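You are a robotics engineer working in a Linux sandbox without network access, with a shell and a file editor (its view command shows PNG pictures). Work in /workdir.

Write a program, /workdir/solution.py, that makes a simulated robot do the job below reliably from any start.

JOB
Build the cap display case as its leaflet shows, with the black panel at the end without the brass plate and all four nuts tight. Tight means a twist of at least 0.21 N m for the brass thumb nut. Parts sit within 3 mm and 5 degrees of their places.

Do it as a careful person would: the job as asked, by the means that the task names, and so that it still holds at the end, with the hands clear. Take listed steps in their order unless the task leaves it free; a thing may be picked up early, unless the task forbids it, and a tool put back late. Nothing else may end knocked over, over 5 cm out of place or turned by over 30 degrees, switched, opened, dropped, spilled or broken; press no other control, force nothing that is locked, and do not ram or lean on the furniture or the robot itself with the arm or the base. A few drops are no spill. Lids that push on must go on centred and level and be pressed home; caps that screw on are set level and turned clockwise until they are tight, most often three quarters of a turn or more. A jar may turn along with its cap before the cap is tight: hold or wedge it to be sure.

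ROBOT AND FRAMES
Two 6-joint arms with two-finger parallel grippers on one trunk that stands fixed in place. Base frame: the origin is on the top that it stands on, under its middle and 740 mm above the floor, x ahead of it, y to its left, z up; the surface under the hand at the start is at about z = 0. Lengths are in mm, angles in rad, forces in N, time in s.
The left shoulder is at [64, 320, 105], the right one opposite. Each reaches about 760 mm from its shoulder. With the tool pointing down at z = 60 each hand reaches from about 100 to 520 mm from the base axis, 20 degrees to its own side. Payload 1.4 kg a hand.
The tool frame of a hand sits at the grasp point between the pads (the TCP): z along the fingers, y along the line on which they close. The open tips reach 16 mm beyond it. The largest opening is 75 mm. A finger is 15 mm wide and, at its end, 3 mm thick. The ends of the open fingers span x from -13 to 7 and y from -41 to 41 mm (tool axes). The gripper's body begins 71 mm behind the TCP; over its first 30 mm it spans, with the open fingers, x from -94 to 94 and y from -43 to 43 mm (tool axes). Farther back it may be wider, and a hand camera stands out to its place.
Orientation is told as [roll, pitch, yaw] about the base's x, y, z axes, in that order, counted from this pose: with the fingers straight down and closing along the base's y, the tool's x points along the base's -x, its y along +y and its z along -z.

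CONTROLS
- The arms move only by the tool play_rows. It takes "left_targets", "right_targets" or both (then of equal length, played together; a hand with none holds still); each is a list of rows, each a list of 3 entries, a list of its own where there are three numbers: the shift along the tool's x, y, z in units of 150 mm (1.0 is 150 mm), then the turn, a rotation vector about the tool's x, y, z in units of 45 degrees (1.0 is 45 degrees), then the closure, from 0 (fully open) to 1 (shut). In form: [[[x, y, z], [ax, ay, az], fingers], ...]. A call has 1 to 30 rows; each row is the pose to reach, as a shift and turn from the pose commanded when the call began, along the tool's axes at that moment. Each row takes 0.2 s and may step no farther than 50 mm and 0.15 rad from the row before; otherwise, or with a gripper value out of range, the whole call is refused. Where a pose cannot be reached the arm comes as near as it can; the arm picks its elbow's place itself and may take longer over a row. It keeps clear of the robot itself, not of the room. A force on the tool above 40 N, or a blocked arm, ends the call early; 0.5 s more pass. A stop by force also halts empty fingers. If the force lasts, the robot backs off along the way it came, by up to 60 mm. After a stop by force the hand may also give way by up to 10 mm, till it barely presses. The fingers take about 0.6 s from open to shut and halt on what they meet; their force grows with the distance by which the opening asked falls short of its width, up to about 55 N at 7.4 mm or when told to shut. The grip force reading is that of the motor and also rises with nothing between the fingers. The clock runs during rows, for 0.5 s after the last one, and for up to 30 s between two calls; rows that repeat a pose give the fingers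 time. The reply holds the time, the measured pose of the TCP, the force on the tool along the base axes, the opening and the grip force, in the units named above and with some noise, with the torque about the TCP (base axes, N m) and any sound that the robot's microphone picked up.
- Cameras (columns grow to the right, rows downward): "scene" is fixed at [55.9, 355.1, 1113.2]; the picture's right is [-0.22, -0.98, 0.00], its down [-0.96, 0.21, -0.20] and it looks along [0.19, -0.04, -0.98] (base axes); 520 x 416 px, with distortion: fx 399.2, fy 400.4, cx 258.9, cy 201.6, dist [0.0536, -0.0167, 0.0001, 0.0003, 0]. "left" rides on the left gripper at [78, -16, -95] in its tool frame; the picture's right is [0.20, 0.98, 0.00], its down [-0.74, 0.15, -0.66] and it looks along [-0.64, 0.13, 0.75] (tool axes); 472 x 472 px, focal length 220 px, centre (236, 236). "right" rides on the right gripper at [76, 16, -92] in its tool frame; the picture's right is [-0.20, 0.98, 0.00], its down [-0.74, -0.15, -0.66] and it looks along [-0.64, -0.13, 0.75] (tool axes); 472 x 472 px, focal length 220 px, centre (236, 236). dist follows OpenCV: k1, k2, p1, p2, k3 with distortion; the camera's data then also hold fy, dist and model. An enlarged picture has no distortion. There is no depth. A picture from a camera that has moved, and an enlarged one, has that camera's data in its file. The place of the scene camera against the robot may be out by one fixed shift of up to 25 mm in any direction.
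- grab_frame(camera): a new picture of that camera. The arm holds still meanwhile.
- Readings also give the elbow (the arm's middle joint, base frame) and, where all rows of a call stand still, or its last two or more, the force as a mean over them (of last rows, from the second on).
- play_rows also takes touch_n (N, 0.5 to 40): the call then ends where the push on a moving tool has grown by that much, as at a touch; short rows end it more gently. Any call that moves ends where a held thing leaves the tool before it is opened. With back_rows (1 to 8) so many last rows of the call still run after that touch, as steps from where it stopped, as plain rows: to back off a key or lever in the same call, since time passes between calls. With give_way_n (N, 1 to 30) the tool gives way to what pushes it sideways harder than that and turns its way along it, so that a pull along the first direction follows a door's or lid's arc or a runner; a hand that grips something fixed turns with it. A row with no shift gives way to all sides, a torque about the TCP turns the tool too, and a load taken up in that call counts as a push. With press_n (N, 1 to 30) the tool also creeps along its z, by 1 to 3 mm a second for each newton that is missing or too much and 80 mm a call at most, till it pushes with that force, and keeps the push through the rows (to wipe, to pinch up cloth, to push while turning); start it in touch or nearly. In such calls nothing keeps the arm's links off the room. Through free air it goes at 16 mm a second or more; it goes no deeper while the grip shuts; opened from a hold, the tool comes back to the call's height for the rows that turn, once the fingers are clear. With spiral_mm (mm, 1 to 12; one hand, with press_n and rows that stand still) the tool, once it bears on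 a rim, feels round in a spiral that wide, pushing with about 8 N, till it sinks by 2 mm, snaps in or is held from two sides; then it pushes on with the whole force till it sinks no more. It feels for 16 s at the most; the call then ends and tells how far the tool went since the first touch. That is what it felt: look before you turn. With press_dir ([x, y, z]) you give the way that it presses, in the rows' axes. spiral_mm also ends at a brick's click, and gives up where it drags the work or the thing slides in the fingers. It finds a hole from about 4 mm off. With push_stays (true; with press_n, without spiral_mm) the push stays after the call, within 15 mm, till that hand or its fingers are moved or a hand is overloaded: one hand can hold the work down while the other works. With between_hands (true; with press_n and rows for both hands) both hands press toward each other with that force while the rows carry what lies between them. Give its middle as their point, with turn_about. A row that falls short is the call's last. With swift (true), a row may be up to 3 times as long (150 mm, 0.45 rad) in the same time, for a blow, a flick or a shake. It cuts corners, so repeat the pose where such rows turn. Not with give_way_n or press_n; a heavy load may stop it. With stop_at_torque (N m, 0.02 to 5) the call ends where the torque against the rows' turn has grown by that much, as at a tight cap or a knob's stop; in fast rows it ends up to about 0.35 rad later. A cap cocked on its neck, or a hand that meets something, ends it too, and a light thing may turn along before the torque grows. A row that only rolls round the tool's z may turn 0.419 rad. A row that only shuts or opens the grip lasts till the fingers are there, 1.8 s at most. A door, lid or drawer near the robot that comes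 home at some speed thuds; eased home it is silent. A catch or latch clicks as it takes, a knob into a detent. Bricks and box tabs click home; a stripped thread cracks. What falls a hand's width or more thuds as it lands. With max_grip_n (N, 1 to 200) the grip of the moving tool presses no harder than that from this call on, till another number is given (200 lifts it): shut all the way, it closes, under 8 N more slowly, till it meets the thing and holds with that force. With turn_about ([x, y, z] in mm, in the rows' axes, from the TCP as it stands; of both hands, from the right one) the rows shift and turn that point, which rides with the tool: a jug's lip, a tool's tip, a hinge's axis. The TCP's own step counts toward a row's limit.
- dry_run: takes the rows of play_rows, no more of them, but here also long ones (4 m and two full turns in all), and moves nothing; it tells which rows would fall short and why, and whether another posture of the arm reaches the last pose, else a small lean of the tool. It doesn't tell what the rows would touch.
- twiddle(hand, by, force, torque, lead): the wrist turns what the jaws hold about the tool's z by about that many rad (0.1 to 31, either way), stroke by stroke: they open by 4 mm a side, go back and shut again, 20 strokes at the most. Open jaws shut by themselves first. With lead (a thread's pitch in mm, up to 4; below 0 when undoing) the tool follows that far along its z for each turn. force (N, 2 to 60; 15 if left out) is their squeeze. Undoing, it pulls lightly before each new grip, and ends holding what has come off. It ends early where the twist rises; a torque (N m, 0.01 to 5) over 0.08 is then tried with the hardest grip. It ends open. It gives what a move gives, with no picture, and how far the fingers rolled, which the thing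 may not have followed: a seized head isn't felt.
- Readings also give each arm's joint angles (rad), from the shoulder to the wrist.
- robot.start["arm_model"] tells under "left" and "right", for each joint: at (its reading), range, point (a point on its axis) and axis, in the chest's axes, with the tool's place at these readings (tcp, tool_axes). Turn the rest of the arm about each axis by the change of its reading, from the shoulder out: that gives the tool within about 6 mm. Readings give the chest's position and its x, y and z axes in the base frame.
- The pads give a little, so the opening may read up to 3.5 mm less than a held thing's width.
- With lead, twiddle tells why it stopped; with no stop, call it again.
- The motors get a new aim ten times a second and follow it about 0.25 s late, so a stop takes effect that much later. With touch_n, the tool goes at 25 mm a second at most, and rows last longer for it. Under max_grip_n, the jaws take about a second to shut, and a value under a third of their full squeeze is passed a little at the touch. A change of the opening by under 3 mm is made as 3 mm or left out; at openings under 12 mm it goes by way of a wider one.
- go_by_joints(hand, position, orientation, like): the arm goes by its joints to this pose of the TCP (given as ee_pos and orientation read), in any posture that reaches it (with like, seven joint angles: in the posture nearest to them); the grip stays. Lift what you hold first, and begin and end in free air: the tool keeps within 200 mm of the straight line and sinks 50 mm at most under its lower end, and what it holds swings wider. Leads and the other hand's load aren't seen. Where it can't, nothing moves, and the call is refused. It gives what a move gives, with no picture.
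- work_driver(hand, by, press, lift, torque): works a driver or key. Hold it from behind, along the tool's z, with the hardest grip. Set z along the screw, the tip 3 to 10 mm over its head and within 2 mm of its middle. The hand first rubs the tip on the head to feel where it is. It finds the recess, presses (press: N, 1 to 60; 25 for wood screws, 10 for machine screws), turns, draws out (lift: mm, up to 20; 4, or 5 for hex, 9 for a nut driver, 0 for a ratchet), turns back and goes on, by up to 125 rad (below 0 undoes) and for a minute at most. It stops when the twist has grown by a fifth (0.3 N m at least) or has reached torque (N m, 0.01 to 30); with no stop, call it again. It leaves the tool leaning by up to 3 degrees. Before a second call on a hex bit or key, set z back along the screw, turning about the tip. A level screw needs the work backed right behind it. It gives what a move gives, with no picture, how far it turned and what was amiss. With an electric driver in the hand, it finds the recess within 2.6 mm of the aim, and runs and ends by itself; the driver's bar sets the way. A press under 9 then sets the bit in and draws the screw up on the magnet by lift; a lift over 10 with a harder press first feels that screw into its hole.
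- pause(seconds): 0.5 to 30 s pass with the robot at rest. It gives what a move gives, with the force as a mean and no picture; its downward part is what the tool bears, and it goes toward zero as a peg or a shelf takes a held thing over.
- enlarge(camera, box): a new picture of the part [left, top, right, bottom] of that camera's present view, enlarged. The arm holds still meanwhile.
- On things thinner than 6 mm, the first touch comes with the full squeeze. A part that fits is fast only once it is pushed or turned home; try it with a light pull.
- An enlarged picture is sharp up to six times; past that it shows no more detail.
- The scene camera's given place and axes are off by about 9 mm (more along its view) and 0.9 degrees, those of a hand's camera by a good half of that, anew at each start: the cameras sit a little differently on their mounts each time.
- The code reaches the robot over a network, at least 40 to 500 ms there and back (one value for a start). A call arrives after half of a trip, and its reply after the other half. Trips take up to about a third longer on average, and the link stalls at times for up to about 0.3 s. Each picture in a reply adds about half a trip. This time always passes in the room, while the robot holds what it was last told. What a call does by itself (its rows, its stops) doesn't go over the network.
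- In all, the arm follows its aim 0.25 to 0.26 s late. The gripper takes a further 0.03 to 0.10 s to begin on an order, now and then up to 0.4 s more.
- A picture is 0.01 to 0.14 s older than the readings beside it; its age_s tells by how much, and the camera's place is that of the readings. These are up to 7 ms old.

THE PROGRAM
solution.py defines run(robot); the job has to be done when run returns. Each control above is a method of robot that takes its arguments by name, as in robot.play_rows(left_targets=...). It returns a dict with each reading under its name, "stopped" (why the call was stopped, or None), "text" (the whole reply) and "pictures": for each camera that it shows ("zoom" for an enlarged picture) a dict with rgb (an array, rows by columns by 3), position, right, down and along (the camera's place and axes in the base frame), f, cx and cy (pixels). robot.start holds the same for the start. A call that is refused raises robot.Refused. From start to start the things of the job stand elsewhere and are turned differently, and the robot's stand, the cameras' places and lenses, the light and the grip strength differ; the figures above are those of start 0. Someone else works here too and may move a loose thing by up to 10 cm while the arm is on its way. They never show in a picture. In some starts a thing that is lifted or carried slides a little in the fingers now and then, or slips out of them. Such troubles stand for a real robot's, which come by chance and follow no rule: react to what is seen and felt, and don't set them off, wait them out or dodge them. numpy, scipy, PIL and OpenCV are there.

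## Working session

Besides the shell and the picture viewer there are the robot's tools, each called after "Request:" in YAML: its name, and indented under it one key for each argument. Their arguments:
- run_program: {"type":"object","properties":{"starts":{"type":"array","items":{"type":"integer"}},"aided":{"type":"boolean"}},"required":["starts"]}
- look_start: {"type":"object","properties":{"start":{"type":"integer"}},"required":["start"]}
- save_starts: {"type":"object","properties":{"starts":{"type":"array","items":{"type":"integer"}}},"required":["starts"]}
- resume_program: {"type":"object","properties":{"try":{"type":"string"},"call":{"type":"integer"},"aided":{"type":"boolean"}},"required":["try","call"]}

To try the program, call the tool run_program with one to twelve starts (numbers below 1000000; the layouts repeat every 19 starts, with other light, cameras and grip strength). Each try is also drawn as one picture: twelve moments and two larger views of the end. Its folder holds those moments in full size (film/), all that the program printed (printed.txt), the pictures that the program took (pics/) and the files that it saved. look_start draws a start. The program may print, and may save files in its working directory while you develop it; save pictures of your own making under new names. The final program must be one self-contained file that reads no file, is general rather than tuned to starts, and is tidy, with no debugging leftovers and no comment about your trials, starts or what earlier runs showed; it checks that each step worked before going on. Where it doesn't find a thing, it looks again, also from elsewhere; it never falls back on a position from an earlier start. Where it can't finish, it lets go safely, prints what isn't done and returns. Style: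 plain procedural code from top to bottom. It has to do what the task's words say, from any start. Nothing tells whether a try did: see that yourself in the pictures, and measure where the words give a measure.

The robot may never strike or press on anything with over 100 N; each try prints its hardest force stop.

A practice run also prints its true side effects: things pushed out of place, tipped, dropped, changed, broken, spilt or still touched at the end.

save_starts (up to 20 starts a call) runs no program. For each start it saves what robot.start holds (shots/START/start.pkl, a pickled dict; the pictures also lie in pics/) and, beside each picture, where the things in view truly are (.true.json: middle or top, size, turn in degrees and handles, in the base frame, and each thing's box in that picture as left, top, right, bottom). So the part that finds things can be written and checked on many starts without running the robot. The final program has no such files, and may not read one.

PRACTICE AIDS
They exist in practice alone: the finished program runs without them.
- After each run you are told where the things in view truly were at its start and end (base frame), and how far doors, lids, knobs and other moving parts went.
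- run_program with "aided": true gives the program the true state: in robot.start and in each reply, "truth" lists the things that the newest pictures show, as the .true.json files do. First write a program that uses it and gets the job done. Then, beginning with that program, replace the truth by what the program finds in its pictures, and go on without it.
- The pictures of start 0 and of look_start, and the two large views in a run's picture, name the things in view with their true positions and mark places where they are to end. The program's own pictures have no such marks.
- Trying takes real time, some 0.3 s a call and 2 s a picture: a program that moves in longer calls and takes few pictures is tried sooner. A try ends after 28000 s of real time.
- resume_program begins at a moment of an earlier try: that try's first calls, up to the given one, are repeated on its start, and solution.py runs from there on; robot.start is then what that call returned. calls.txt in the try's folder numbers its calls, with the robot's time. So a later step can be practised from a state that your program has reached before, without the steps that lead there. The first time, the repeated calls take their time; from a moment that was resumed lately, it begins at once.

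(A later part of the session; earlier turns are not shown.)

```bash
cd /workdir; cat src/p9*.py
```

```text
# ---------------------------------------------------------------- finding the parts

PLINTH_AREA, LID_AREA = (220, 430, 60, 400, 0), (200, 460, -260, 160, 0)
POST_AREA, BLOCK_AREA = (20, 450, 400, 780, 0), (280, 680, 420, 800, 0)
PANEL_AREA, NUT_AREA = (180, 500, 300, 680, 0), (60, 660, -440, 140, 0)


def parts(job, kind, built=False):
    return [thing for thing in job['things'] if thing['kind'] is kind and thing['built'] == built]


def learn_errors(job, hand):
    """Finds the plinth and learns an arm's errors from pictures of it."""
    surveys = (survey(job, PLINTH, PLINTH_AREA, (0,), views) for views in (0, 8, 14))
    for guess in (T for shots in surveys if shots for T in likely_places(shots, PLINTH, PLINTH_AREA, (0,), 1)):
        arm, points = alone(job, hand), apply(guess, corners((-150, 0, 150), (-100, 0, 100), (PLINTH_TOP,)))
        shots = look_round(arm, points, 20, portions(PLINTH, guess))
        case = calibrate(arm, shots, guess)
        log('cal', hand, np.array(DEV['cal']), guess[:2, 3], yaw_of(guess) / DEG, None if case is None else np.r_[case[:2, 3], yaw_of(case) / DEG], arm['fault'][:6])
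        if case is None: keep('cal_' + hand, shots)  # dev
        if case is not None:
            arm['lookouts'] = lookouts(arm)
            return case
    raise Trouble('the plinth is not to be seen clearly')


def plate_end(arm, case):
    """Tells at which end of the plinth the brass plate is: -1 for the near one, 1 for the far one."""
    spots = apply(case, corners((-164.5,), np.linspace(-60, 60, 25), (11, 15, 19)))
    sights = np.array([inv(eye @ case)[:3, 3] for eye in arm['lookouts'][1]]) - [-164.5, 0, 15]
    facing, shots = np.maximum(-sights[:, 0], 0) / norm(sights), []
    for _ in range(3):
        shots += look_round(arm, spots, 3, favour=facing ** 3)
        yellow, known = top_view(shots, NUT['tint'], spots.reshape(25, 3, 3))
        contrast = yellow[7:18].mean() - (yellow[:4].mean() + yellow[21:].mean()) / 2
        log('plate', contrast, known.mean())
        keep('plate', shots)
        if known.all() and contrast > 0.1:
            return -1
    if not known.all():
        raise Trouble("the plinth's end is not to be seen")
    return 1


def get_ready(job):
    """Learns the errors of both arms and of the scene camera, and where the plinth is."""
    left, right = job['left'], job['right']
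    for arm in left, right:
        if 'lookouts' not in arm:
            play(arm, [arm['q'] - [0, 0.5 * part, 0, 0, 0, 0] for part in eased(8)])
            restart_command(arm)
            arm['lookouts'] = lookouts(arm)
    case = job['case']['pose'] = learn_errors(job, 'left')
    DEV['frame'] = case.copy()
    job['plate'] = plate_end(left, case)
    shots = overview(job, PLINTH, near(case, 40), (0,))
    for guess in likely_places(shots, PLINTH, near(case, 70), (0,), 1):
        seen, agree, _ = fit(shots, PLINTH['shape'], guess, [0.015, 0.015, 0.05, 10, 10, 25], (14, 10, 7, 5, 3, 2))
        check('scene', PLINTH, seen, agree, shots, case)
        if agree > 0.3:
            job['scene camera'] = case @ inv(seen) @ job['scene camera']
    right['fault'][:6] = six_of(case @ inv(learn_errors(job, 'right')) @ nudge(right['fault'][:6]))
    right['lookouts'] = lookouts(right)


def find_case(job):
    """Looks where the plinth is now, and takes all that is on it to have moved along."""
    before = job['case']['pose']
    T = search(job, job['case']['kind'], 1, PLINTH_AREA, [before])[0]
    for thing in job['things']:
        if thing['built'] or (abs((inv(before) @ thing['pose'])[:2, 3]) < (164, 116)).all():
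            thing['pose'] = flat(*T[:2, 3], yaw_of(T)) @ inv(before) @ thing['pose']


def find(job, kind, count, home, allowed=lambda T: True):
    """Finds those of so many parts that are not built in yet."""
    last, built = ([thing['pose'] for thing in parts(job, kind, state)] for state in (False, True))
    found = search(job, kind, count - len(built), home, last, built, allowed)
    job['things'] = [thing for thing in job['things'] if thing['kind'] is not kind or thing['built']]
    job['things'] += [dict(kind=kind, pose=T, built=False) for T in found]


def find_posts(job):
    find(job, POST, 4, POST_AREA)


def find_block(job):
    find(job, BLOCK, 1, BLOCK_AREA)


def find_panels(job):
    """Finds the long panels first, and then the small ones in the other slots of the same rack."""
    find(job, LONG, 2, PANEL_AREA)
    longs = [panel['pose'] for panel in parts(job, LONG)]

    def fits(T):
        (x, _), gap = (inv(longs[0]) @ T)[:2, 3], min(abs((inv(long) @ T)[1, 3]) for long in longs)
        in_rack = gap > 20 and abs(x) < 20 and abs(wrap(yaw_of(T) - yaw_of(longs[0]), np.pi)) < 0.07
        return in_rack or T[2, 3] > PLINTH_TOP + PANEL_HEIGHT - 5
    for kind in SHORT, BLACK:
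        find(job, kind, 1, near(longs[0], 140), fits)


def find_lid(job):
    find(job, LID, 1, LID_AREA)
    lid_moved(job)


def the_lid(job):
    return next(thing for thing in job['things'] if thing['kind'] is LID)


def ground_under(job, T):
    """The height of what a thing at T lies on: the lid, the plinth or the table."""
    heights = [0.0]
    for thing, top in (the_lid(job), LID_THICK), (job['case'], PLINTH_TOP):
        x, y, z = (inv(thing['pose']) @ T)[:3, 3]
        if abs(x) < 164 and abs(y) < 116 and z > top - 12:
            heights.append(thing['pose'][2, 3] + top)
    return max(heights)


def find_nuts(job):
    find(job, NUT, 4, NUT_AREA, lambda T: norm((T - the_lid(job)['pose'])[:2, 3]) > 25)
    for nut in parts(job, NUT):
        if not fallen(nut):
            nut['pose'] = flat(*nut['pose'][:2, 3], yaw_of(nut['pose']), ground_under(job, nut['pose']))


def find_parts(job):
    for finder in find_posts, find_block, find_panels, find_lid, find_nuts:
        finder(job)
    tall = [apply(thing['pose'], thing['kind']['tops']) for thing in job['things'] if thing['pose'][2, 3] > 100]
    job['stands'] = np.vstack(tall) * [1, 1, 0] + [0, 0, 25]


# ---------------------------------------------------------------- setting up what has fallen over

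def obstacles(job, thing):
    """The tops of the other things, with the flat ones and the stands in which the tall parts came."""
    flats = [apply(other['pose'], corners(np.linspace(-164, 164, 12), np.linspace(-116, 116, 9), (top,)))
             for other, top in ((job['case'], PLINTH_TOP), (the_lid(job), LID_THICK))]
    return np.vstack([tops_but(job, thing), job['stands'], *flats])


def turn_up(job, thing):
    """Sets a fallen post or nut down on a free spot, turned as far toward upright as a hand can.
    A nut that lay upside down comes to stand on its edge first."""
    kind, tops, ground = thing['kind'], obstacles(job, thing), ground_under(job, thing['pose'])
    turns = {hand: choose_turn(job[hand], thing, ground, tops) for hand in (SIDE if kind is NUT else ['left'])}
    hand = max(turns, key=lambda hand: turns[hand][0])
    _, grasp, seat = turns[hand]
    if grasp is None:
        raise Trouble(f"the fallen {kind['name']} is out of reach")
    log('TURN', hand, '%.2f' % _, 'from', thing['pose'][:3, 3], thing['pose'][:3, 2], 'tilt %.0f' % (np.arccos(-(thing['pose'] @ grasp)[2, 2]) / DEG), 'to', seat[:3, 3], seat[:3, 2], 'tilt %.0f' % (np.arccos(-(seat @ grasp)[2, 2]) / DEG))
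    move_over(alone(job, hand), thing, grasp, seat, tops)
    thing['pose'] = flat(*apply(seat, kind['box'].mean(0))[:2], yaw_of(seat @ grasp @ pose(DOWN)), -kind['box'][:, 2].min())


def set_upright(job, kind, finder):
    """Turns up the parts of a kind that have fallen over, looking after each turn how they have come to rest."""
    for _ in range(10):
        thing = next(filter(fallen, parts(job, kind)), None)
        if thing is None:
            return
        turn_up(job, thing)
        finder(job)
    raise Trouble(f"the {kind['name']} does not stay upright")


# ---------------------------------------------------------------- making room

WORK_PLACE, LID_PLACE = flat(310, 95, 15 * DEG), flat(356, -163, 9 * DEG)


def on_lid(lid_pose, nut):
    """Whether a nut lies on the lid, clear of its knob and its holes."""
    x, y, z = (inv(lid_pose) @ nut['pose'])[:3, 3]
    return abs(x) < 120 and abs(y) < 85 and z > -5 and np.hypot(x, y) > 55


def on_rod(job, nut, rod):
    x, y, z = (inv(job['case']['pose']) @ nut['pose'])[:3, 3]
    return np.hypot(x - rod[0], y - rod[1]) < 4.5 and z > POST_TOP - 5


def gather_nuts(job):
    """Lays the nuts on the lid, which will bring them within the left hand's reach."""
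    set_upright(job, NUT, find_nuts)
    lid, nuts = the_lid(job)['pose'], parts(job, NUT)
    places = [lid @ shift(*spot) for spot in corners((-60, 60), (-48, 48), (LID_THICK,))]
    for nut in nuts:
        if not on_lid(lid, nut) and not any(on_rod(job, nut, rod) for rod in RODS):
            place = max(places, key=lambda T: min(min(norm((T - other['pose'])[:2, 3]), 60) for other in nuts))
            tops = tops_but(job, nut)
            choices = {hand: choose_grasp(job[hand], NUT, nut['pose'], place, tops, 60, 16) for hand in SIDE}
            hand = max(choices, key=lambda hand: choices[hand][0])
            move_over(alone(job, hand), nut, *choices[hand][1:], tops)


def lid_moved(job):
    """Takes the nuts on the lid to have come along with it since this was last done."""
    now = the_lid(job)['pose']
    for nut in parts(job, NUT):
        if on_lid(job['lid pose'], nut):
            nut['pose'] = now @ inv(job['lid pose']) @ nut['pose']
    job['lid pose'] = now


def slide_lid(job):
    """Slides the lid, with the nuts on it, out of the plinth's way."""
    gather_nuts(job)
    arm, lid = alone(job, 'right'), the_lid(job)
    grasp = choose_grasp(arm, dict(LID, fold=1), lid['pose'], LID_PLACE, tops_but(job, lid), 40, 40)[1]
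    grip_thing(arm, lid, grasp)
    haul(arm, pose(lid['pose'][:3, :3], LID_PLACE[:3, 3]) @ grasp)
    glide(arm, LID_PLACE @ grasp, 8, rest=1)
    let_go(arm, LID['opening'])
    T, _ = locate(arm, LID, LID_PLACE)
    lid['pose'] = LID_PLACE if T is None else T
    lid_moved(job)
    if T is None:
        raise Trouble('the lid is not where it was slid to')


def drag_plinth(job, handle, thickness, move):
    """Drags the plinth by its peg or a rod; handle is the point of it for the pads."""
    arm, case = alone(job, 'left'), job['case']
    start, way, tops = apply(case['pose'], handle), np.arctan2(move[1], move[0]), tops_but(job, case)

    def grip_with(tilt, side):
        return pointing(start, tilt * DEG, way + side * DEG) @ shift(*-PADS)

    def worth(choice):
        eases = [ease(arm, shift(*part * move, 0) @ grip_with(*choice), tops, 50) for part in (0, 0.5, 1.1)]
        return min(*eases, 0.15) - choice[0] / 1000 - abs(abs(choice[1]) - 90) / 1000
    grip = grip_with(*max(itertools.product((0, 10, 20, 30), (-120, -90, -60, 60, 90, 120)), key=worth))
    log('drag', handle, move, 'tilt', np.arccos(-grip[2, 2]) / DEG, ease(arm, grip, tops, 50), ease(arm, shift(*move, 0) @ grip, tops, 50))
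    grasp = inv(case['pose']) @ grip
    hover(arm, case, grasp, 36)
    close_in(arm, case['pose'] @ grasp)
    set_grip(arm, 0)
    log('gripped', arm['width'])
    if not holds(arm, thickness):
        raise Trouble('the plinth is not in the fingers')
    haul(arm, shift(*move, 0) @ grip)
    lever = (start - case['pose'][:3, 3])[:2]
    turn = (lever[0] * move[1] - lever[1] * move[0]) / (135 ** 2 + lever @ lever)
    case['pose'] = flat(*apply(tool_now(arm), PADS)[:2], yaw_of(case['pose']) + turn) @ shift(-handle[0], -handle[1], 0)
    let_go(arm, 36)
    find_case(job)


def move_plinth(job):
    """Brings the plinth to where the left hand reaches all four rods from above."""
    pivot, rod = (80, 54, 0), (*RODS[2], 118)
    for tolerance in range(8, 16):
        case = job['case']['pose']
        off, turn = (apply(WORK_PLACE, pivot) - apply(case, pivot))[:2], wrap(yaw_of(WORK_PLACE) - yaw_of(case))
        log('plinth', six_of(inv(WORK_PLACE) @ case) * [57, 57, 57, 1, 1, 1], off, turn / DEG)
        if norm(apply(case, PLINTH['tops'])[:, :2] - apply(WORK_PLACE, PLINTH['tops'])[:, :2]).max() < tolerance:
            return
        rod_off = (apply(WORK_PLACE, rod) - apply(case, rod))[:2]
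        if norm(off) > 6 + 60 * abs(turn) or norm(rod_off) < 6:
            drag_plinth(job, (-job['plate'] * PEG_OFFSET, 0, 35), 12.0, off)
        else:
            drag_plinth(job, rod, 5.5, rod_off)
    raise Trouble('the plinth does not come to a place where the arm reaches all of it')


# ---------------------------------------------------------------- building

WATCHING = {'left': pointing((320, 340, 260), 55 * DEG, -40 * DEG, -30 * DEG),
            'right': pointing((240, -170, 310), 55 * DEG, 70 * DEG)}


def build_in(job, hand, kind, seat, lift, entry, tips):
    """Puts a part at its seat on the plinth while the other hand's camera watches.
    One that is there already but not down is taken up again."""
    arm, seat, things = job[hand], job['case']['pose'] @ seat, parts(job, kind)
    stand_by(job[OTHER[hand]], WATCHING[OTHER[hand]])

    def worth(thing):
        return choose_grasp(arm, kind, thing['pose'], seat, tops_but(job, thing), lift, entry + 8)[0]
    begun = [thing for thing in things if norm((thing['pose'] - seat)[:2, 3]) < 6]
    thing = max(begun or things, key=worth)
    if begun and -5 < thing['pose'][2, 3] - seat[2, 3] < entry - 50:
        set_again(job, arm, thing, seat, np.array(tips, float))
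    else:
        carry(job, arm, thing, seat, lift, entry, np.array(tips, float))
    confirm(job, arm, thing)
    thing['built'] = True


def add_to_case(job, edges, place):
    """Makes a part's edges count as the case's from now on."""
    kind = job['case']['kind']
    job['case']['kind'] = dict(kind, shape=joined(kind['shape'], edges, place))


def put_block(job):
    build_in(job, 'left', BLOCK, flat(-job['plate'] * PEG_OFFSET, 0, 0, PLINTH_TOP), 40, 18, [(0, 0, 0)])


def put_post(job, rod):
    set_upright(job, POST, find_posts)
    build_in(job, 'left', POST, flat(*rod, 0, POST_TOP), 70, 142, [(0, 0, -POST_HEIGHT)])
    add_to_case(job, post_shape(2.0), (*rod, POST_TOP))


def put_panel(job, kind, seat):
    ends = corners((kind['box'][:, 0].min(), kind['box'][:, 0].max()), (0,), (-PANEL_HEIGHT,))
    build_in(job, 'left', kind, up(PLINTH_TOP + PANEL_HEIGHT) @ seat, 130, 120, ends)


def put_end_panel(job, kind):
    end = job['plate'] * (-1 if kind is BLACK else 1)
    put_panel(job, kind, flat(146 * end, 0, np.pi / 2))


def put_lid(job):
    gather_nuts(job)
    lift = max(170 - the_lid(job)['pose'][2, 3], 30)
    build_in(job, 'right', LID, up(POST_TOP), lift, ROD_TOP - POST_TOP, [(*rod, 0) for rod in RODS])
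    lid_moved(job)
    add_to_case(job, frame_shape(), (0, 0, POST_TOP))


def put_nut(job, rod):
    """Takes a nut from the lid, sets it on the rod and turns it tight.  One that is on the rod is turned on."""
    gather_nuts(job)
    arm, seat = alone(job, 'left'), flat(*apply(job['case']['pose'], (*rod, 0))[:2], 0, NUT_SEAT)
    nut = min(parts(job, NUT), key=lambda nut: norm((nut['pose'] - seat)[:3, 3]))
    tops = tops_but(job, nut)
    tilt, first, last = best_stroke(arm, seat, tops)
    heading = (2 * first + last) / 3
    grasp = nut_grasp(tilt, heading)
    log('stroke', np.array([tilt, heading, first, last]) / DEG)
    if on_rod(job, nut, rod):
        turns = 0.8
        set_grip(arm, NUT['opening'])
        go_to(arm, up(30) @ seat @ nut_grasp(tilt, last))
        close_in(arm, up(turns) @ seat @ nut_grasp(tilt, last))
    else:
        turns = THREAD_TURNS - (heading - last) / (2 * np.pi)
        places = [flat(*nut['pose'][:2, 3], turn, NUT_SEAT) for turn in np.linspace(-1.5, 1.5, 21)]
        nut['pose'] = max(places, key=lambda T: ease_of_taking(arm, NUT, T @ grasp, tops, 40) - abs(yaw_of(T)) / 50)
        take(arm, nut, grasp)
        keep_trying(arm, lambda: start_nut(job, arm, seat, tilt, heading, last))
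    nut['pose'], arm['thing'] = seat, None
    screw_down(arm, seat, turns, tilt, first, last)
    let_go(arm, NUT['opening'])
    confirm(job, arm, nut)
    nut['built'] = True


# ---------------------------------------------------------------- the job

def plan():
    """The steps in their order: what each does, its function and arguments, and how its parts are found again."""
    steps = [('finding the plinth', get_ready, (), ()), ('finding the parts', find_parts, (), ()),
             ('gathering the nuts', gather_nuts, (), (find_lid, find_nuts)),
             ('sliding the lid aside', slide_lid, (), (find_lid, find_nuts)),
             ('setting the plinth ready', move_plinth, (), (find_case,)),
             ('the cap block', put_block, (), (find_case, move_plinth, find_block))]
    steps += [(f'post {n}', put_post, (RODS[k],), (find_case, find_posts)) for n, k in enumerate((0, 3, 1, 2), 1)]
    steps += [(f"the {kind['name']}", put_end_panel, (kind,), (find_case, find_panels)) for kind in (SHORT, BLACK)]
    steps += [('long panel 1', put_panel, (LONG, flat(0, -98)), (find_case, find_panels)),
              ('long panel 2', put_panel, (LONG, flat(0, 98)), (find_case, find_panels)),
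              ('the lid', put_lid, (), (find_case, find_lid, find_nuts)),
              ('finding the closed case', find_case, (), ())]
    return steps + [(f'nut {n}', put_nut, (rod,), (find_case, find_nuts)) for n, rod in enumerate(RODS, 1)]


def failures(robot):
    return Trouble, robot.Refused, np.linalg.LinAlgError


def clear_hands(job):
    """Puts down what the hands hold and takes them out of the way."""
    for arm in job['left'], job['right']:
        for tries in range(4):
            try:
                arm['thing'] = arm['thing'] if tries < 2 else None
                put_down(arm)
                park(arm)
                break
            except failures(arm['robot']):
                log('CLEAR', sys.exc_info()[1])
                continue


def attempt(job, step, arguments, finders):
    """Does a step, looking anew after each failure.  Gives what went wrong in the end, or None."""
    problem = None
    for _ in range(5):
        job['left']['whim'] = job['right']['whim'] = 0.5 if problem else 0.0
        try:
            for finder in finders if problem else ():
                finder(job)
            step(job, *arguments)
            return None
        except failures(job['left']['robot']) as trouble:
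            log('TROUBLE', trouble)
            if DEV.get('halt') or problem == str(trouble) and 'not to be seen' in problem and 'fingers' not in problem: return str(trouble)  # dev
            problem = str(trouble)
            clear_hands(job)
    return problem


def run(robot):
    robot = Proxy(robot)  # dev
    case = dict(kind=PLINTH, pose=None, built=True)  # dev
    #final case, scene = dict(kind=PLINTH, pose=None, built=True), robot.start['pictures']['scene']
    job = {} if RESUME else {'scene picture': robot.start['pictures']['scene'], 'left': new_arm(robot, 'left'), 'right': new_arm(robot, 'right'), 'case': case, 'things': [case], 'scene camera': camera_pose(robot.start['pictures']['scene'])}  # dev
    #final job = {'left': new_arm(robot, 'left'), 'right': new_arm(robot, 'right'), 'case': case, 'things': [case],
    #final        'scene picture': scene, 'scene camera': camera_pose(scene)}
    first = restore(job, robot)  # dev
    steps = plan()
    exec(PRE)  # dev
    for k, (_, step, arguments, finders) in enumerate(steps):
        if k < first: continue  # dev
        if k > LAST: break  # dev
        log('STEP', k, steps[k][0])
        problem = attempt(job, step, arguments, finders)
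        if problem:
            print(f"Not done: {', '.join(name for name, *_ in steps[k:])}; {problem}.")
            break
        checkpoint(job, k + 1)
    else:
        print('The case is built and its four nuts are tight.')
    clear_hands(job)
    finish()
```

```bash
cd /workdir; cat src/p8.py
```

```text
# ---------------------------------------------------------------- taking and putting

def tops_but(job, thing):
    return np.vstack([apply(other['pose'], other['kind']['tops']) for other in job['things'] if other is not thing])


def fallen(thing):
    return thing['pose'][2, 2] < 0.7


def close_in(arm, goal):
    """Comes down the last stretch with open fingers."""
    glide(arm, up(14) @ goal, 10, rest=1)
    trim(arm)
    settle(arm, goal, 1.2)


def hover(arm, thing, grasp, opening):
    """Brings the open hand over a thing for a last look that it is still there."""
    kind = thing['kind']
    set_grip(arm, opening)
    go_to(arm, up(45) @ thing['pose'] @ grasp)
    shot = shoot(arm, portions(kind, thing['pose']))
    doubt, changes = [*np.divide(kind['lean'], 6), 0.01, 1.2, 1.2, 0.2], [kind.get('sways', []) + LATTICE]
    T, agree = best_fit([shot], dict(kind, changes=changes), thing['pose'], doubt, (6, 4, 3, 2, 1.5))
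    check('hover', kind, T, agree, [shot], thing['pose'])
    if agree < kind['sure'] - 0.15:
        raise Trouble(f"the {kind['name']} is no longer in its place")
    thing['pose'] = T


def holds(arm, width):
    return arm['grip'] == 1 and max(width - 4.5, 0.8) < arm['width'] < width + 3


def check_hold(arm, kind):
    if not holds(arm, kind['width']):
        log('WIDTH', arm['width'])
        raise Trouble(f"the {kind['name']} is not in the fingers")


def grip_thing(arm, thing, grasp):
    hover(arm, thing, grasp, thing['kind']['opening'])
    close_in(arm, thing['pose'] @ grasp)
    set_grip(arm, 0)
    log('gripped', arm['width'], six_of(inv(thing['pose'] @ grasp) @ tool_now(arm)) * [57, 57, 57, 1, 1, 1])
    check_hold(arm, thing['kind'])


def take(arm, thing, grasp):
    """Grips a thing and lifts it off."""
    kind = thing['kind']
    grip_thing(arm, thing, grasp)
    arm['thing'], arm['held'] = thing, inv(grasp)
    arm['bias'] = arm['bias'] + give(arm, arm['aim'], apply(arm['held'], kind['box'].mean(0)), [0, 0, kind['weight']])
    glide(arm, up(30) @ thing['pose'] @ grasp, 6, rest=1)
    log('lifted', (tool_now(arm) - tool_aim(arm))[:3, 3], arm['force'], arm['width'])
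    check_hold(arm, kind)
    trim(arm)


def let_go(arm, opening):
    relax(arm)
    set_grip(arm, opening)
    arm['thing'] = None
    glide(arm, up(30) @ tool_aim(arm), 8)


def haul(arm, goal):
    """Pulls what the fingers hold along the table, leading the joints more and more till it follows."""
    for _ in range(30):
        left = (goal - tool_now(arm))[:2, 3]
        if norm(left) < 3.5:
            return
        if norm(arm['force']) > 28:
            break
        trim(arm, 1)
        arm['aim'] = arm['q']
        glide(arm, shift(*-left * max(1 - 18 / norm(left), 0), 0) @ goal, 8, rest=1)
    log('haul', left, tool_now(arm)[2, 3] - goal[2, 3], arm['bias'] * 1000, arm['force'], arm['torque'])
    raise Trouble('it does not slide')


def shot_at_case(job, arm, close_ups):
    """A shot whose camera's place is put right by where the case shows in it, and how well the case agrees."""
    shot, case = shoot(arm, close_ups), job['case']['pose']
    seen, agree = best_fit([shot], job['case']['kind'], case, [0.002] * 3 + [1.2] * 3, (5, 3, 2, 1.5))
    check('case_' + arm['hand'], job['case']['kind'], seen, agree, [shot], case)
    return dict(shot, eye=case @ inv(seen) @ shot['eye']), agree


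def fit_load(shots, kind, tool, held):
    """The pose of a held thing, which may have slid down or pivoted between the pads, and its agreement."""
    slides = [up(-z) for z in np.arange(0, kind['tops'][:, 2].max() - apply(inv(held), PADS)[2] + 9, 4)]
    pivots = [inv(held) @ pivoted(np.eye(4), angle * DEG) @ held for angle in (-4, 4, -8, 8)]
    best, T, agree = tool @ held, None, -1
    for changes in slides, pivots:
        for guess in [best @ change for change in changes]:
            seen, share, _ = fit(shots, kind['shape'], guess, [0.02] * 3 + [2] * 3, (8, 5, 3, 2, 1.5))
            if share > agree + 0.015:
                best, T, agree = guess, seen, share
    return T, agree


def look_at_load(job, arm, targets):
    """Finds how the arm holds its load, as the hands' cameras show it against the case.
    A nut is too well hidden for the other hand's camera."""
    kind, guess = arm['thing']['kind'], tool_now(arm) @ arm['held']
    close_ups = [target + corners((-20, 20), (-20, 20), (-15, 25)) for target in targets] + portions(kind, guess)
    arms = [arm] if kind is NUT else [arm, job[OTHER[arm['hand']]]]
    shots, case_agrees = zip(*[shot_at_case(job, each, close_ups) for each in arms])
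    T, agree = fit_load(shots, kind, tool_now(arm), arm['held'])
    check('held', kind, T, agree, shots, guess, held=arm['held'])
    if len(arms) > 1 and max(case_agrees) < 0.3:
        raise Trouble('the plinth is no longer in its place')
    if agree < 0.35:
        raise Trouble(f"the {kind['name']} is not to be seen in the fingers")
    arm['held'] = inv(tool_now(arm)) @ T


def hold_over(arm, seat, height):
    """Holds the load still at a height over its seat."""
    go_to(arm, up(height + 4) @ seat @ inv(arm['held']))
    trim(arm)
    settle(arm, up(height) @ seat @ inv(arm['held']), 2)
    check_hold(arm, arm['thing']['kind'])


def bring_over(job, arm, seat, entry, tips):
    """Brings the load to just over entry, with a look at it from higher up and another from there.
    Gives the tool's pose with the load seated, and its tips in the tool's frame."""
    gaps = [gap for gap in range(14, 33, 2) if leeway(arm, up(entry + gap + 4) @ seat @ inv(arm['held'])) > 0.01]
    go_to(arm, up(entry + max(gaps, default=8) + 4) @ seat @ inv(arm['held']))
    check_hold(arm, arm['thing']['kind'])
    look_at_load(job, arm, apply(up(entry) @ seat, tips))
    hold_over(arm, seat, entry + 8)
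    look_at_load(job, arm, apply(up(entry) @ seat, tips))
    return seat @ inv(arm['held']), apply(arm['held'], tips)


def off_line(arm, seated, tips):
    """How far these points of the tool are, at the most, beside their places when the tool is at seated."""
    return norm((apply(tool_now(arm), tips) - apply(seated, tips))[:, :2]).max()


def height_over(arm, seated, tips):
    """How high these points of the tool are over their places when the tool is at seated."""
    return (apply(tool_now(arm), tips) - apply(seated, tips))[:, 2]


def displaced(seated, tips, moves):
    """The tool's pose seated, changed so that its points tips make these moves (as nearly as they can)."""
    points = apply(seated, tips)
    middle, moves = points.mean(0), np.broadcast_to(moves, points.shape)
    levers = np.vstack([np.cross(lever, np.eye(3)) for lever in points - middle])
    turn = np.linalg.lstsq(levers, (moves - moves.mean(0)).ravel(), rcond=None)[0]
    return shift(*middle + moves.mean(0)) @ pose(rot(turn)) @ shift(*-middle) @ seated


def stir(arm, seated, tips, radius):
    """Presses the held thing down lightly, moves it round in a circle and turns it to and fro."""
    level, middle = up(height_over(arm, seated, tips).mean() - 1.5) @ seated, apply(seated, tips).mean(0)
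    twist, path = radius / (norm(tips - tips.mean(0)).max() + 60), []
    for turn in np.linspace(0, 4 * np.pi, 26):
        part = min(turn / 2, 1, 2 * np.pi - turn / 2)
        move = flat(*(middle + rz(turn) @ [radius * part, 0, 0])[:2], part * twist * np.sin(1.5 * turn))
        path.append(joints_for(arm, move @ shift(*-middle[:2], 0) @ level))
    play(arm, path, give(arm, arm['q'], tips.mean(0), [0, 0, -3.5]))


def lower(arm, seated, tips, low, patience=5):
    """Lowers the held thing to at most low over its seat, stirring it where it stalls.  Tells whether it got there."""
    stalls = 0
    while True:
        height = height_over(arm, seated, tips).max()
        log('lower %.1f' % height, (apply(tool_now(arm), tips) - apply(seated, tips)).round(1).tolist()[:2], arm['force'], arm['width'])
        if off_line(arm, seated, tips) > 8:
            return False
        if height < low:
            return True
        glide(arm, up(max(height - 24, low - 6)) @ seated, 3 if height < low + 10 else 5, rest=1)
        if height_over(arm, seated, tips).max() > max(height - 1.5, low):
            stalls += 1
            if stalls > patience:
                return False
            log('STIR', stalls, height_over(arm, seated, tips))
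            stir(arm, seated, tips, 2 + stalls)


def feed(arm, seated, tips, entry, depth):
    """Lowers the load by depth onto the rod or peg that ends at entry; where it stalls, tries a little beside."""
    ahead = rz(yaw_of(seated @ pose(DOWN)))
    for aside in (-0.3, 0), (-1.8, 0), (1.2, 0), (-0.5, 1.3), (-0.5, -1.3), (-3.3, 0), (2.7, 0):
        beside = shift(*ahead @ [*aside, 0]) @ seated
        settle(arm, up(entry + 3) @ beside, 0.5 if len(tips) == 1 else 1, tips)
        if lower(arm, beside, tips, entry - depth, 1):
            return
        log('PECK', aside)
    raise Trouble('it does not go on')


def thread_panel(arm, seated, tips, entry):
    """Feeds a panel's far corner into its slot, and then the near one."""
    along = seated[:3, :3] @ (tips[0] - tips[1]) / norm(tips[0] - tips[1])
    axes = np.array([along, np.cross([0, 0, 1], along), [0, 0, 1]])

    def corners_now():
        return (apply(tool_now(arm), tips) - apply(seated, tips)) @ axes.T - [0, 0, entry]

    def held_at(ahead, sides, heights):
        return displaced(seated, tips, np.c_[[ahead] * 2, sides, np.add(heights, entry)] @ axes)

    def sweep(ahead, swings, heights):
        turns = np.linspace(0, 2 * np.pi, int(4 * max(swings)) + 5)
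        play(arm, [joints_for(arm, held_at(ahead, np.sin(turn) * np.array(swings), heights)) for turn in turns])

    def drops(corner, ahead, sides, heights):
        glide(arm, held_at(ahead, sides, heights), 3, rest=1)
        log('corner', corner, sides, corners_now().round(1).tolist(), arm['force'])
        if corners_now()[corner, 2] > -3.5:
            sweep(ahead, (5 - 5 * corner, 5), heights)
            log('swept', corners_now().round(1).tolist(), arm['force'])
        return corners_now()[corner, 2] < -3.5

    for ahead, side in (-1, 0), (-2, 0), (-3, 1.2), (-3, -1.2):
        settle(arm, held_at(ahead, (side, side), (3, 14)), 0.6, tips[:1])
        if drops(0, ahead, (side, side), (-8, 3)):
            break
    else:
        raise Trouble('the panel does not go into its far slot')
    for side in 0, 0, 1.2, -1.2:
        glide(arm, held_at(1, (0, side), (-9, 4)), 3)
        sweep(3.5, (2.5, 0), (-9, 4))
        ahead, far_side, _ = corners_now()[0]
        log('pushed', corners_now().round(1).tolist(), arm['force'])
        settle(arm, held_at(ahead, (far_side, side), (-9, 3)), 0.7, tips[1:])
        if drops(1, ahead + 2, (far_side, side), (-13, -8)):
            return
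    raise Trouble('the panel does not go into its near slot')


def thread(job, arm, seat, entry, tips):
    """Brings the load's tips onto their rods or into their slots, which begin at entry over the seat,
    and a low thing all the way down, a tall one a third of the way."""
    seated, spots = bring_over(job, arm, seat, entry, tips)
    if len(tips) == 2:
        thread_panel(arm, seated, spots, entry)
    else:
        feed(arm, seated, spots, entry, 4.5)
    if not lower(arm, seated, spots, 2 * entry / 3 + 4 if entry > 50 else 4.5):
        raise Trouble('it does not go down')
    if entry > 50:
        look_at_load(job, arm, apply(up(entry) @ seat, tips))
        log('half way %.1f' % off_line(arm, seat @ inv(arm['held']), apply(arm['held'], tips)))
        if off_line(arm, seat @ inv(arm['held']), apply(arm['held'], tips)) > 10.5:
            raise Trouble('it has gone down beside its place')


def guide_post(arm, seat, tops, stage):
    """Guides the held post down its rod in two stages.  Before each the hand pivots on it as far as the arm needs."""
    for low in stage, 0:
        angle = best_pivot(arm, up(low) @ seat @ inv(arm['held']), tops, stage)[1]
        log('pivot', angle / DEG)
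        if angle:
            set_grip(arm, 0, 10)
            glide(arm, pivoted(tool_aim(arm), angle), 8, rest=2)
            set_grip(arm, 0)
        post = pivoted(tool_now(arm), -angle) @ arm['held']
        arm['held'] = inv(tool_now(arm)) @ flat(*seat[:2, 3], yaw_of(post), post[2, 3])
        lower(arm, seat @ inv(arm['held']), PADS[None], low + 4.5)


def keep_trying(arm, action):
    """Does something with the load in the hand, again where it fails while the load is still there."""
    for left in 3, 2, 1, 0:
        try:
            return action()
        except Trouble:
            log('AGAIN', sys.exc_info()[1])
            if not left or not holds(arm, arm['thing']['kind']['width']):
                raise


def move_over(arm, thing, grasp, seat, tops):
    """Takes a thing and sets it down at seat.  Where the way is free it is carried low, so that it can't fall far."""
    take(arm, thing, grasp)
    way = [up(40) @ between(thing['pose'] @ grasp, seat @ grasp, part) for part in np.linspace(0, 1, 30)]
    if all(T[2, 3] < 75 and T[1, 3] > -360 and ease_of_taking(arm, thing['kind'], T, tops, 0) > 0.01 for T in way):
        log('low way')
        glide(arm, way[0])
        glide(arm, way[-1], 25)
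    keep_trying(arm, lambda: hold_over(arm, seat, 8))
    thing['pose'], arm['thing'] = seat, None
    lower(arm, seat @ grasp, PADS[None], 4.5)
    let_go(arm, thing['kind']['opening'])


def carry(job, arm, thing, seat, lift, entry, tips):
    """Takes a thing and puts it at seat.  Its points tips have to be threaded from entry over the seat on."""
    kind, tops = thing['kind'], tops_but(job, thing)
    _, grasp, seat = choose_grasp(arm, kind, thing['pose'], seat, tops, lift, entry + 8)
    log('grasp', kind['name'], '%.2f tilt %.0f' % (_, np.arccos(-grasp[2, 2]) / DEG), apply(grasp, PADS))
    take(arm, thing, grasp)
    tips = tips[np.argsort(-apply(arm['held'], tips)[:, 2])]
    keep_trying(arm, lambda: thread(job, arm, seat, entry, tips))
    thing['pose'], arm['thing'] = seat, None
    if kind is POST:
        guide_post(arm, seat, tops, entry / 3)
    else:
        lower(arm, seat @ inv(arm['held']), apply(arm['held'], tips), 4.5)
    log('DOWN' if height_over(arm, seat @ inv(arm['held']), apply(arm['held'], tips)).max() < 4.5 else 'NOT DOWN')
    let_go(arm, kind['opening'])


def set_again(job, arm, thing, seat, tips):
    """Takes a tall thing that is on its rod or in its slots already, turns it true and sets it down."""
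    kind, yaw = thing['kind'], yaw_of(thing['pose'])
    seat = flat(*seat[:2, 3], yaw - wrap(yaw - yaw_of(seat), 2 * np.pi / kind['fold']), seat[2, 3])
    grasp = choose_grasp(arm, dict(kind, fold=1), thing['pose'], seat, tops_but(job, thing), 30, 30)[1]
    take(arm, thing, grasp)
    glide(arm, up(30) @ seat @ grasp, 6, rest=1)
    thing['pose'], arm['thing'] = seat, None
    lower(arm, seat @ grasp, apply(inv(grasp), tips), 4.5)
    let_go(arm, kind['opening'])


def put_back(arm):
    """Sets the load back where it was taken; where it stalls, tries a little beside."""
    place, foot = arm['thing']['pose'], [(0, 0, arm['thing']['kind']['box'][:, 2].min() + 8)]
    if not fallen(arm['thing']):
        place = flat(*apply(place, foot)[0, :2], yaw_of(place), place[2, 3])
    seated, tips = place @ inv(arm['held']), apply(arm['held'], foot)
    go_to(arm, up(50) @ seated)
    trim(arm)
    for aside in 0, 2, -2, 4, -4, 0:
        settle(arm, up(45) @ seated @ shift(0, aside, 0), 0.7, tips)
        log('PUT BACK', aside)
        if lower(arm, seated @ shift(0, aside, 0), tips, 4.5, 1):
            return


def put_down(arm):
    """Puts back what the hand still holds, and opens it.  A thing that it has lost is taken to be under it."""
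    thing = arm['thing']
    if thing and holds(arm, thing['kind']['width']):
        put_back(arm)
    elif thing:
        under = tool_now(arm) @ arm['held']
        if norm((under - thing['pose'])[:2, 3]) > 12:
            thing['pose'] = flat(*under[:2, 3], yaw_of(under), thing['kind']['rests'])
    if arm['grip'] == 1:
        let_go(arm, min(arm['width'] + 20, 75))
    rise(arm)


def confirm(job, arm, thing):
    """Checks in a picture, and if in doubt in more, that a thing sits where it was put."""
    kind, seat = thing['kind'], thing['pose']

    def in_place(T):
        return norm((inv(seat) @ T)[:3, 3] * [kind['width'] > 5, 1, 1]) < 4
    shot, _ = shot_at_case(job, arm, portions(kind, seat))
    T, agree, _ = fit([shot], kind['shape'], seat, [0.004] * 3 + [1.5] * 3, (4, 3, 2, 1.5))
    check('confirm', kind, T, agree, [shot], seat)
    if agree > kind['sure'] and in_place(T):
        return
    by_edges = {key: value for key, value in kind.items() if key != 'plain'}
    T, _ = locate(arm, dict(by_edges, changes=[[up(z) for z in (4, 8, 12, 16)]]), seat, 8)
    if T is None or not in_place(T):
        thing['pose'] = seat if T is None else T
        raise Trouble(f"the {kind['name']} does not sit in its place")


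# ---------------------------------------------------------------- screwing

def best_stroke(arm, seat, tops):
    """The tilt, and the first and last heading, with which the hand swings farthest round a rod."""
    headings = np.arctan2(*(seat[:3, 3] - shoulder(arm['hand']))[1::-1]) + np.arange(55, -56, -5) * DEG
    strokes = []
    for tilt in np.arange(15, 41, 5) * DEG:
        easy = [ease(arm, seat @ nut_grasp(tilt, heading), tops, 20) > 0.06 for heading in headings]
        labels, count = ndimage.label(easy)
        strokes += [(tilt, *headings[labels == k + 1][[0, -1]]) for k in range(count)]
    if not strokes:
        raise Trouble('the rod is out of reach')
    return max(strokes, key=lambda stroke: stroke[1] - stroke[2] - 0.6 * stroke[0])


def swing(arm, nut_place, tilt, start, end, push=0.0):
    """Swings the hand round the nut's axis from one heading to another."""
    headings = np.linspace(start, end, int(abs(end - start) / 0.135) + 2)
    play(arm, [joints_for(arm, nut_place @ nut_grasp(tilt, heading)) for heading in [*headings[1:], end]], push)


def start_nut(job, arm, seat, tilt, heading, last):
    """Sets the held nut on the tip of its rod, turns it in under a light push and feels that the thread holds it."""
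    seated, tips = bring_over(job, arm, seat, ROD_TOP - seat[2, 3], np.zeros((1, 3)))
    feed(arm, seated, tips, ROD_TOP - seat[2, 3], 2.2)
    level, places = up(height_over(arm, seated, tips)[0]) @ seated, []
    for side in 7, -7, 0:
        glide(arm, level @ shift(0, side, 0), 4, rest=1)
        places.append(apply(tool_now(arm), tips)[0])
    log('captive', norm(places[0] - places[1]))
    if norm(places[0] - places[1]) > 8:
        raise Trouble('the nut does not sit on its rod')
    swing(arm, up(THREAD_TURNS) @ seat, tilt, heading, last, give(arm, arm['q'], PADS, [0, 0, -4]))
    turned, height = tool_aim(arm), apply(tool_now(arm), tips)[0, 2]
    glide(arm, up(9) @ turned, 4, rest=1)
    rise_by = apply(tool_now(arm), tips)[0, 2] - height
    log('pulled %.1f from %.1f' % (rise_by, height - seat[2, 3]), arm['force'])
    if rise_by > 6.5:
        raise Trouble('the thread does not take the nut')
    glide(arm, turned, 4, rest=1)


def screw_down(arm, seat, turns, tilt, first, last):
    """Turns a nut down its rod, about so many turns: in whole strokes with a light grip, then bit by bit
    till the twist says that it is tight.  The hand begins at the last heading of a stroke."""
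    while turns > -THREAD_TURNS - 1:
        place, near_end = up(max(turns, 0)) @ seat, turns < 0.9
        set_grip(arm, 38)
        swing(arm, place, tilt, last, first)
        trim(arm, 0.4)
        set_grip(arm, 0, 200 if near_end else 15)
        check_hold(arm, NUT)
        headings = np.linspace(first, last, int((first - last) / (7 * DEG)) + 2 if near_end else 2)
        for start, end in zip(headings, headings[1:]):
            turns -= (start - end) / (2 * np.pi)
            swing(arm, place, tilt, start, end)
            log('twist %.2f' % turns, arm['torque'][2], arm['width'])
            if near_end and arm['torque'][2] > 0.46:
                return
    raise Trouble('the nut does not get tight')
```

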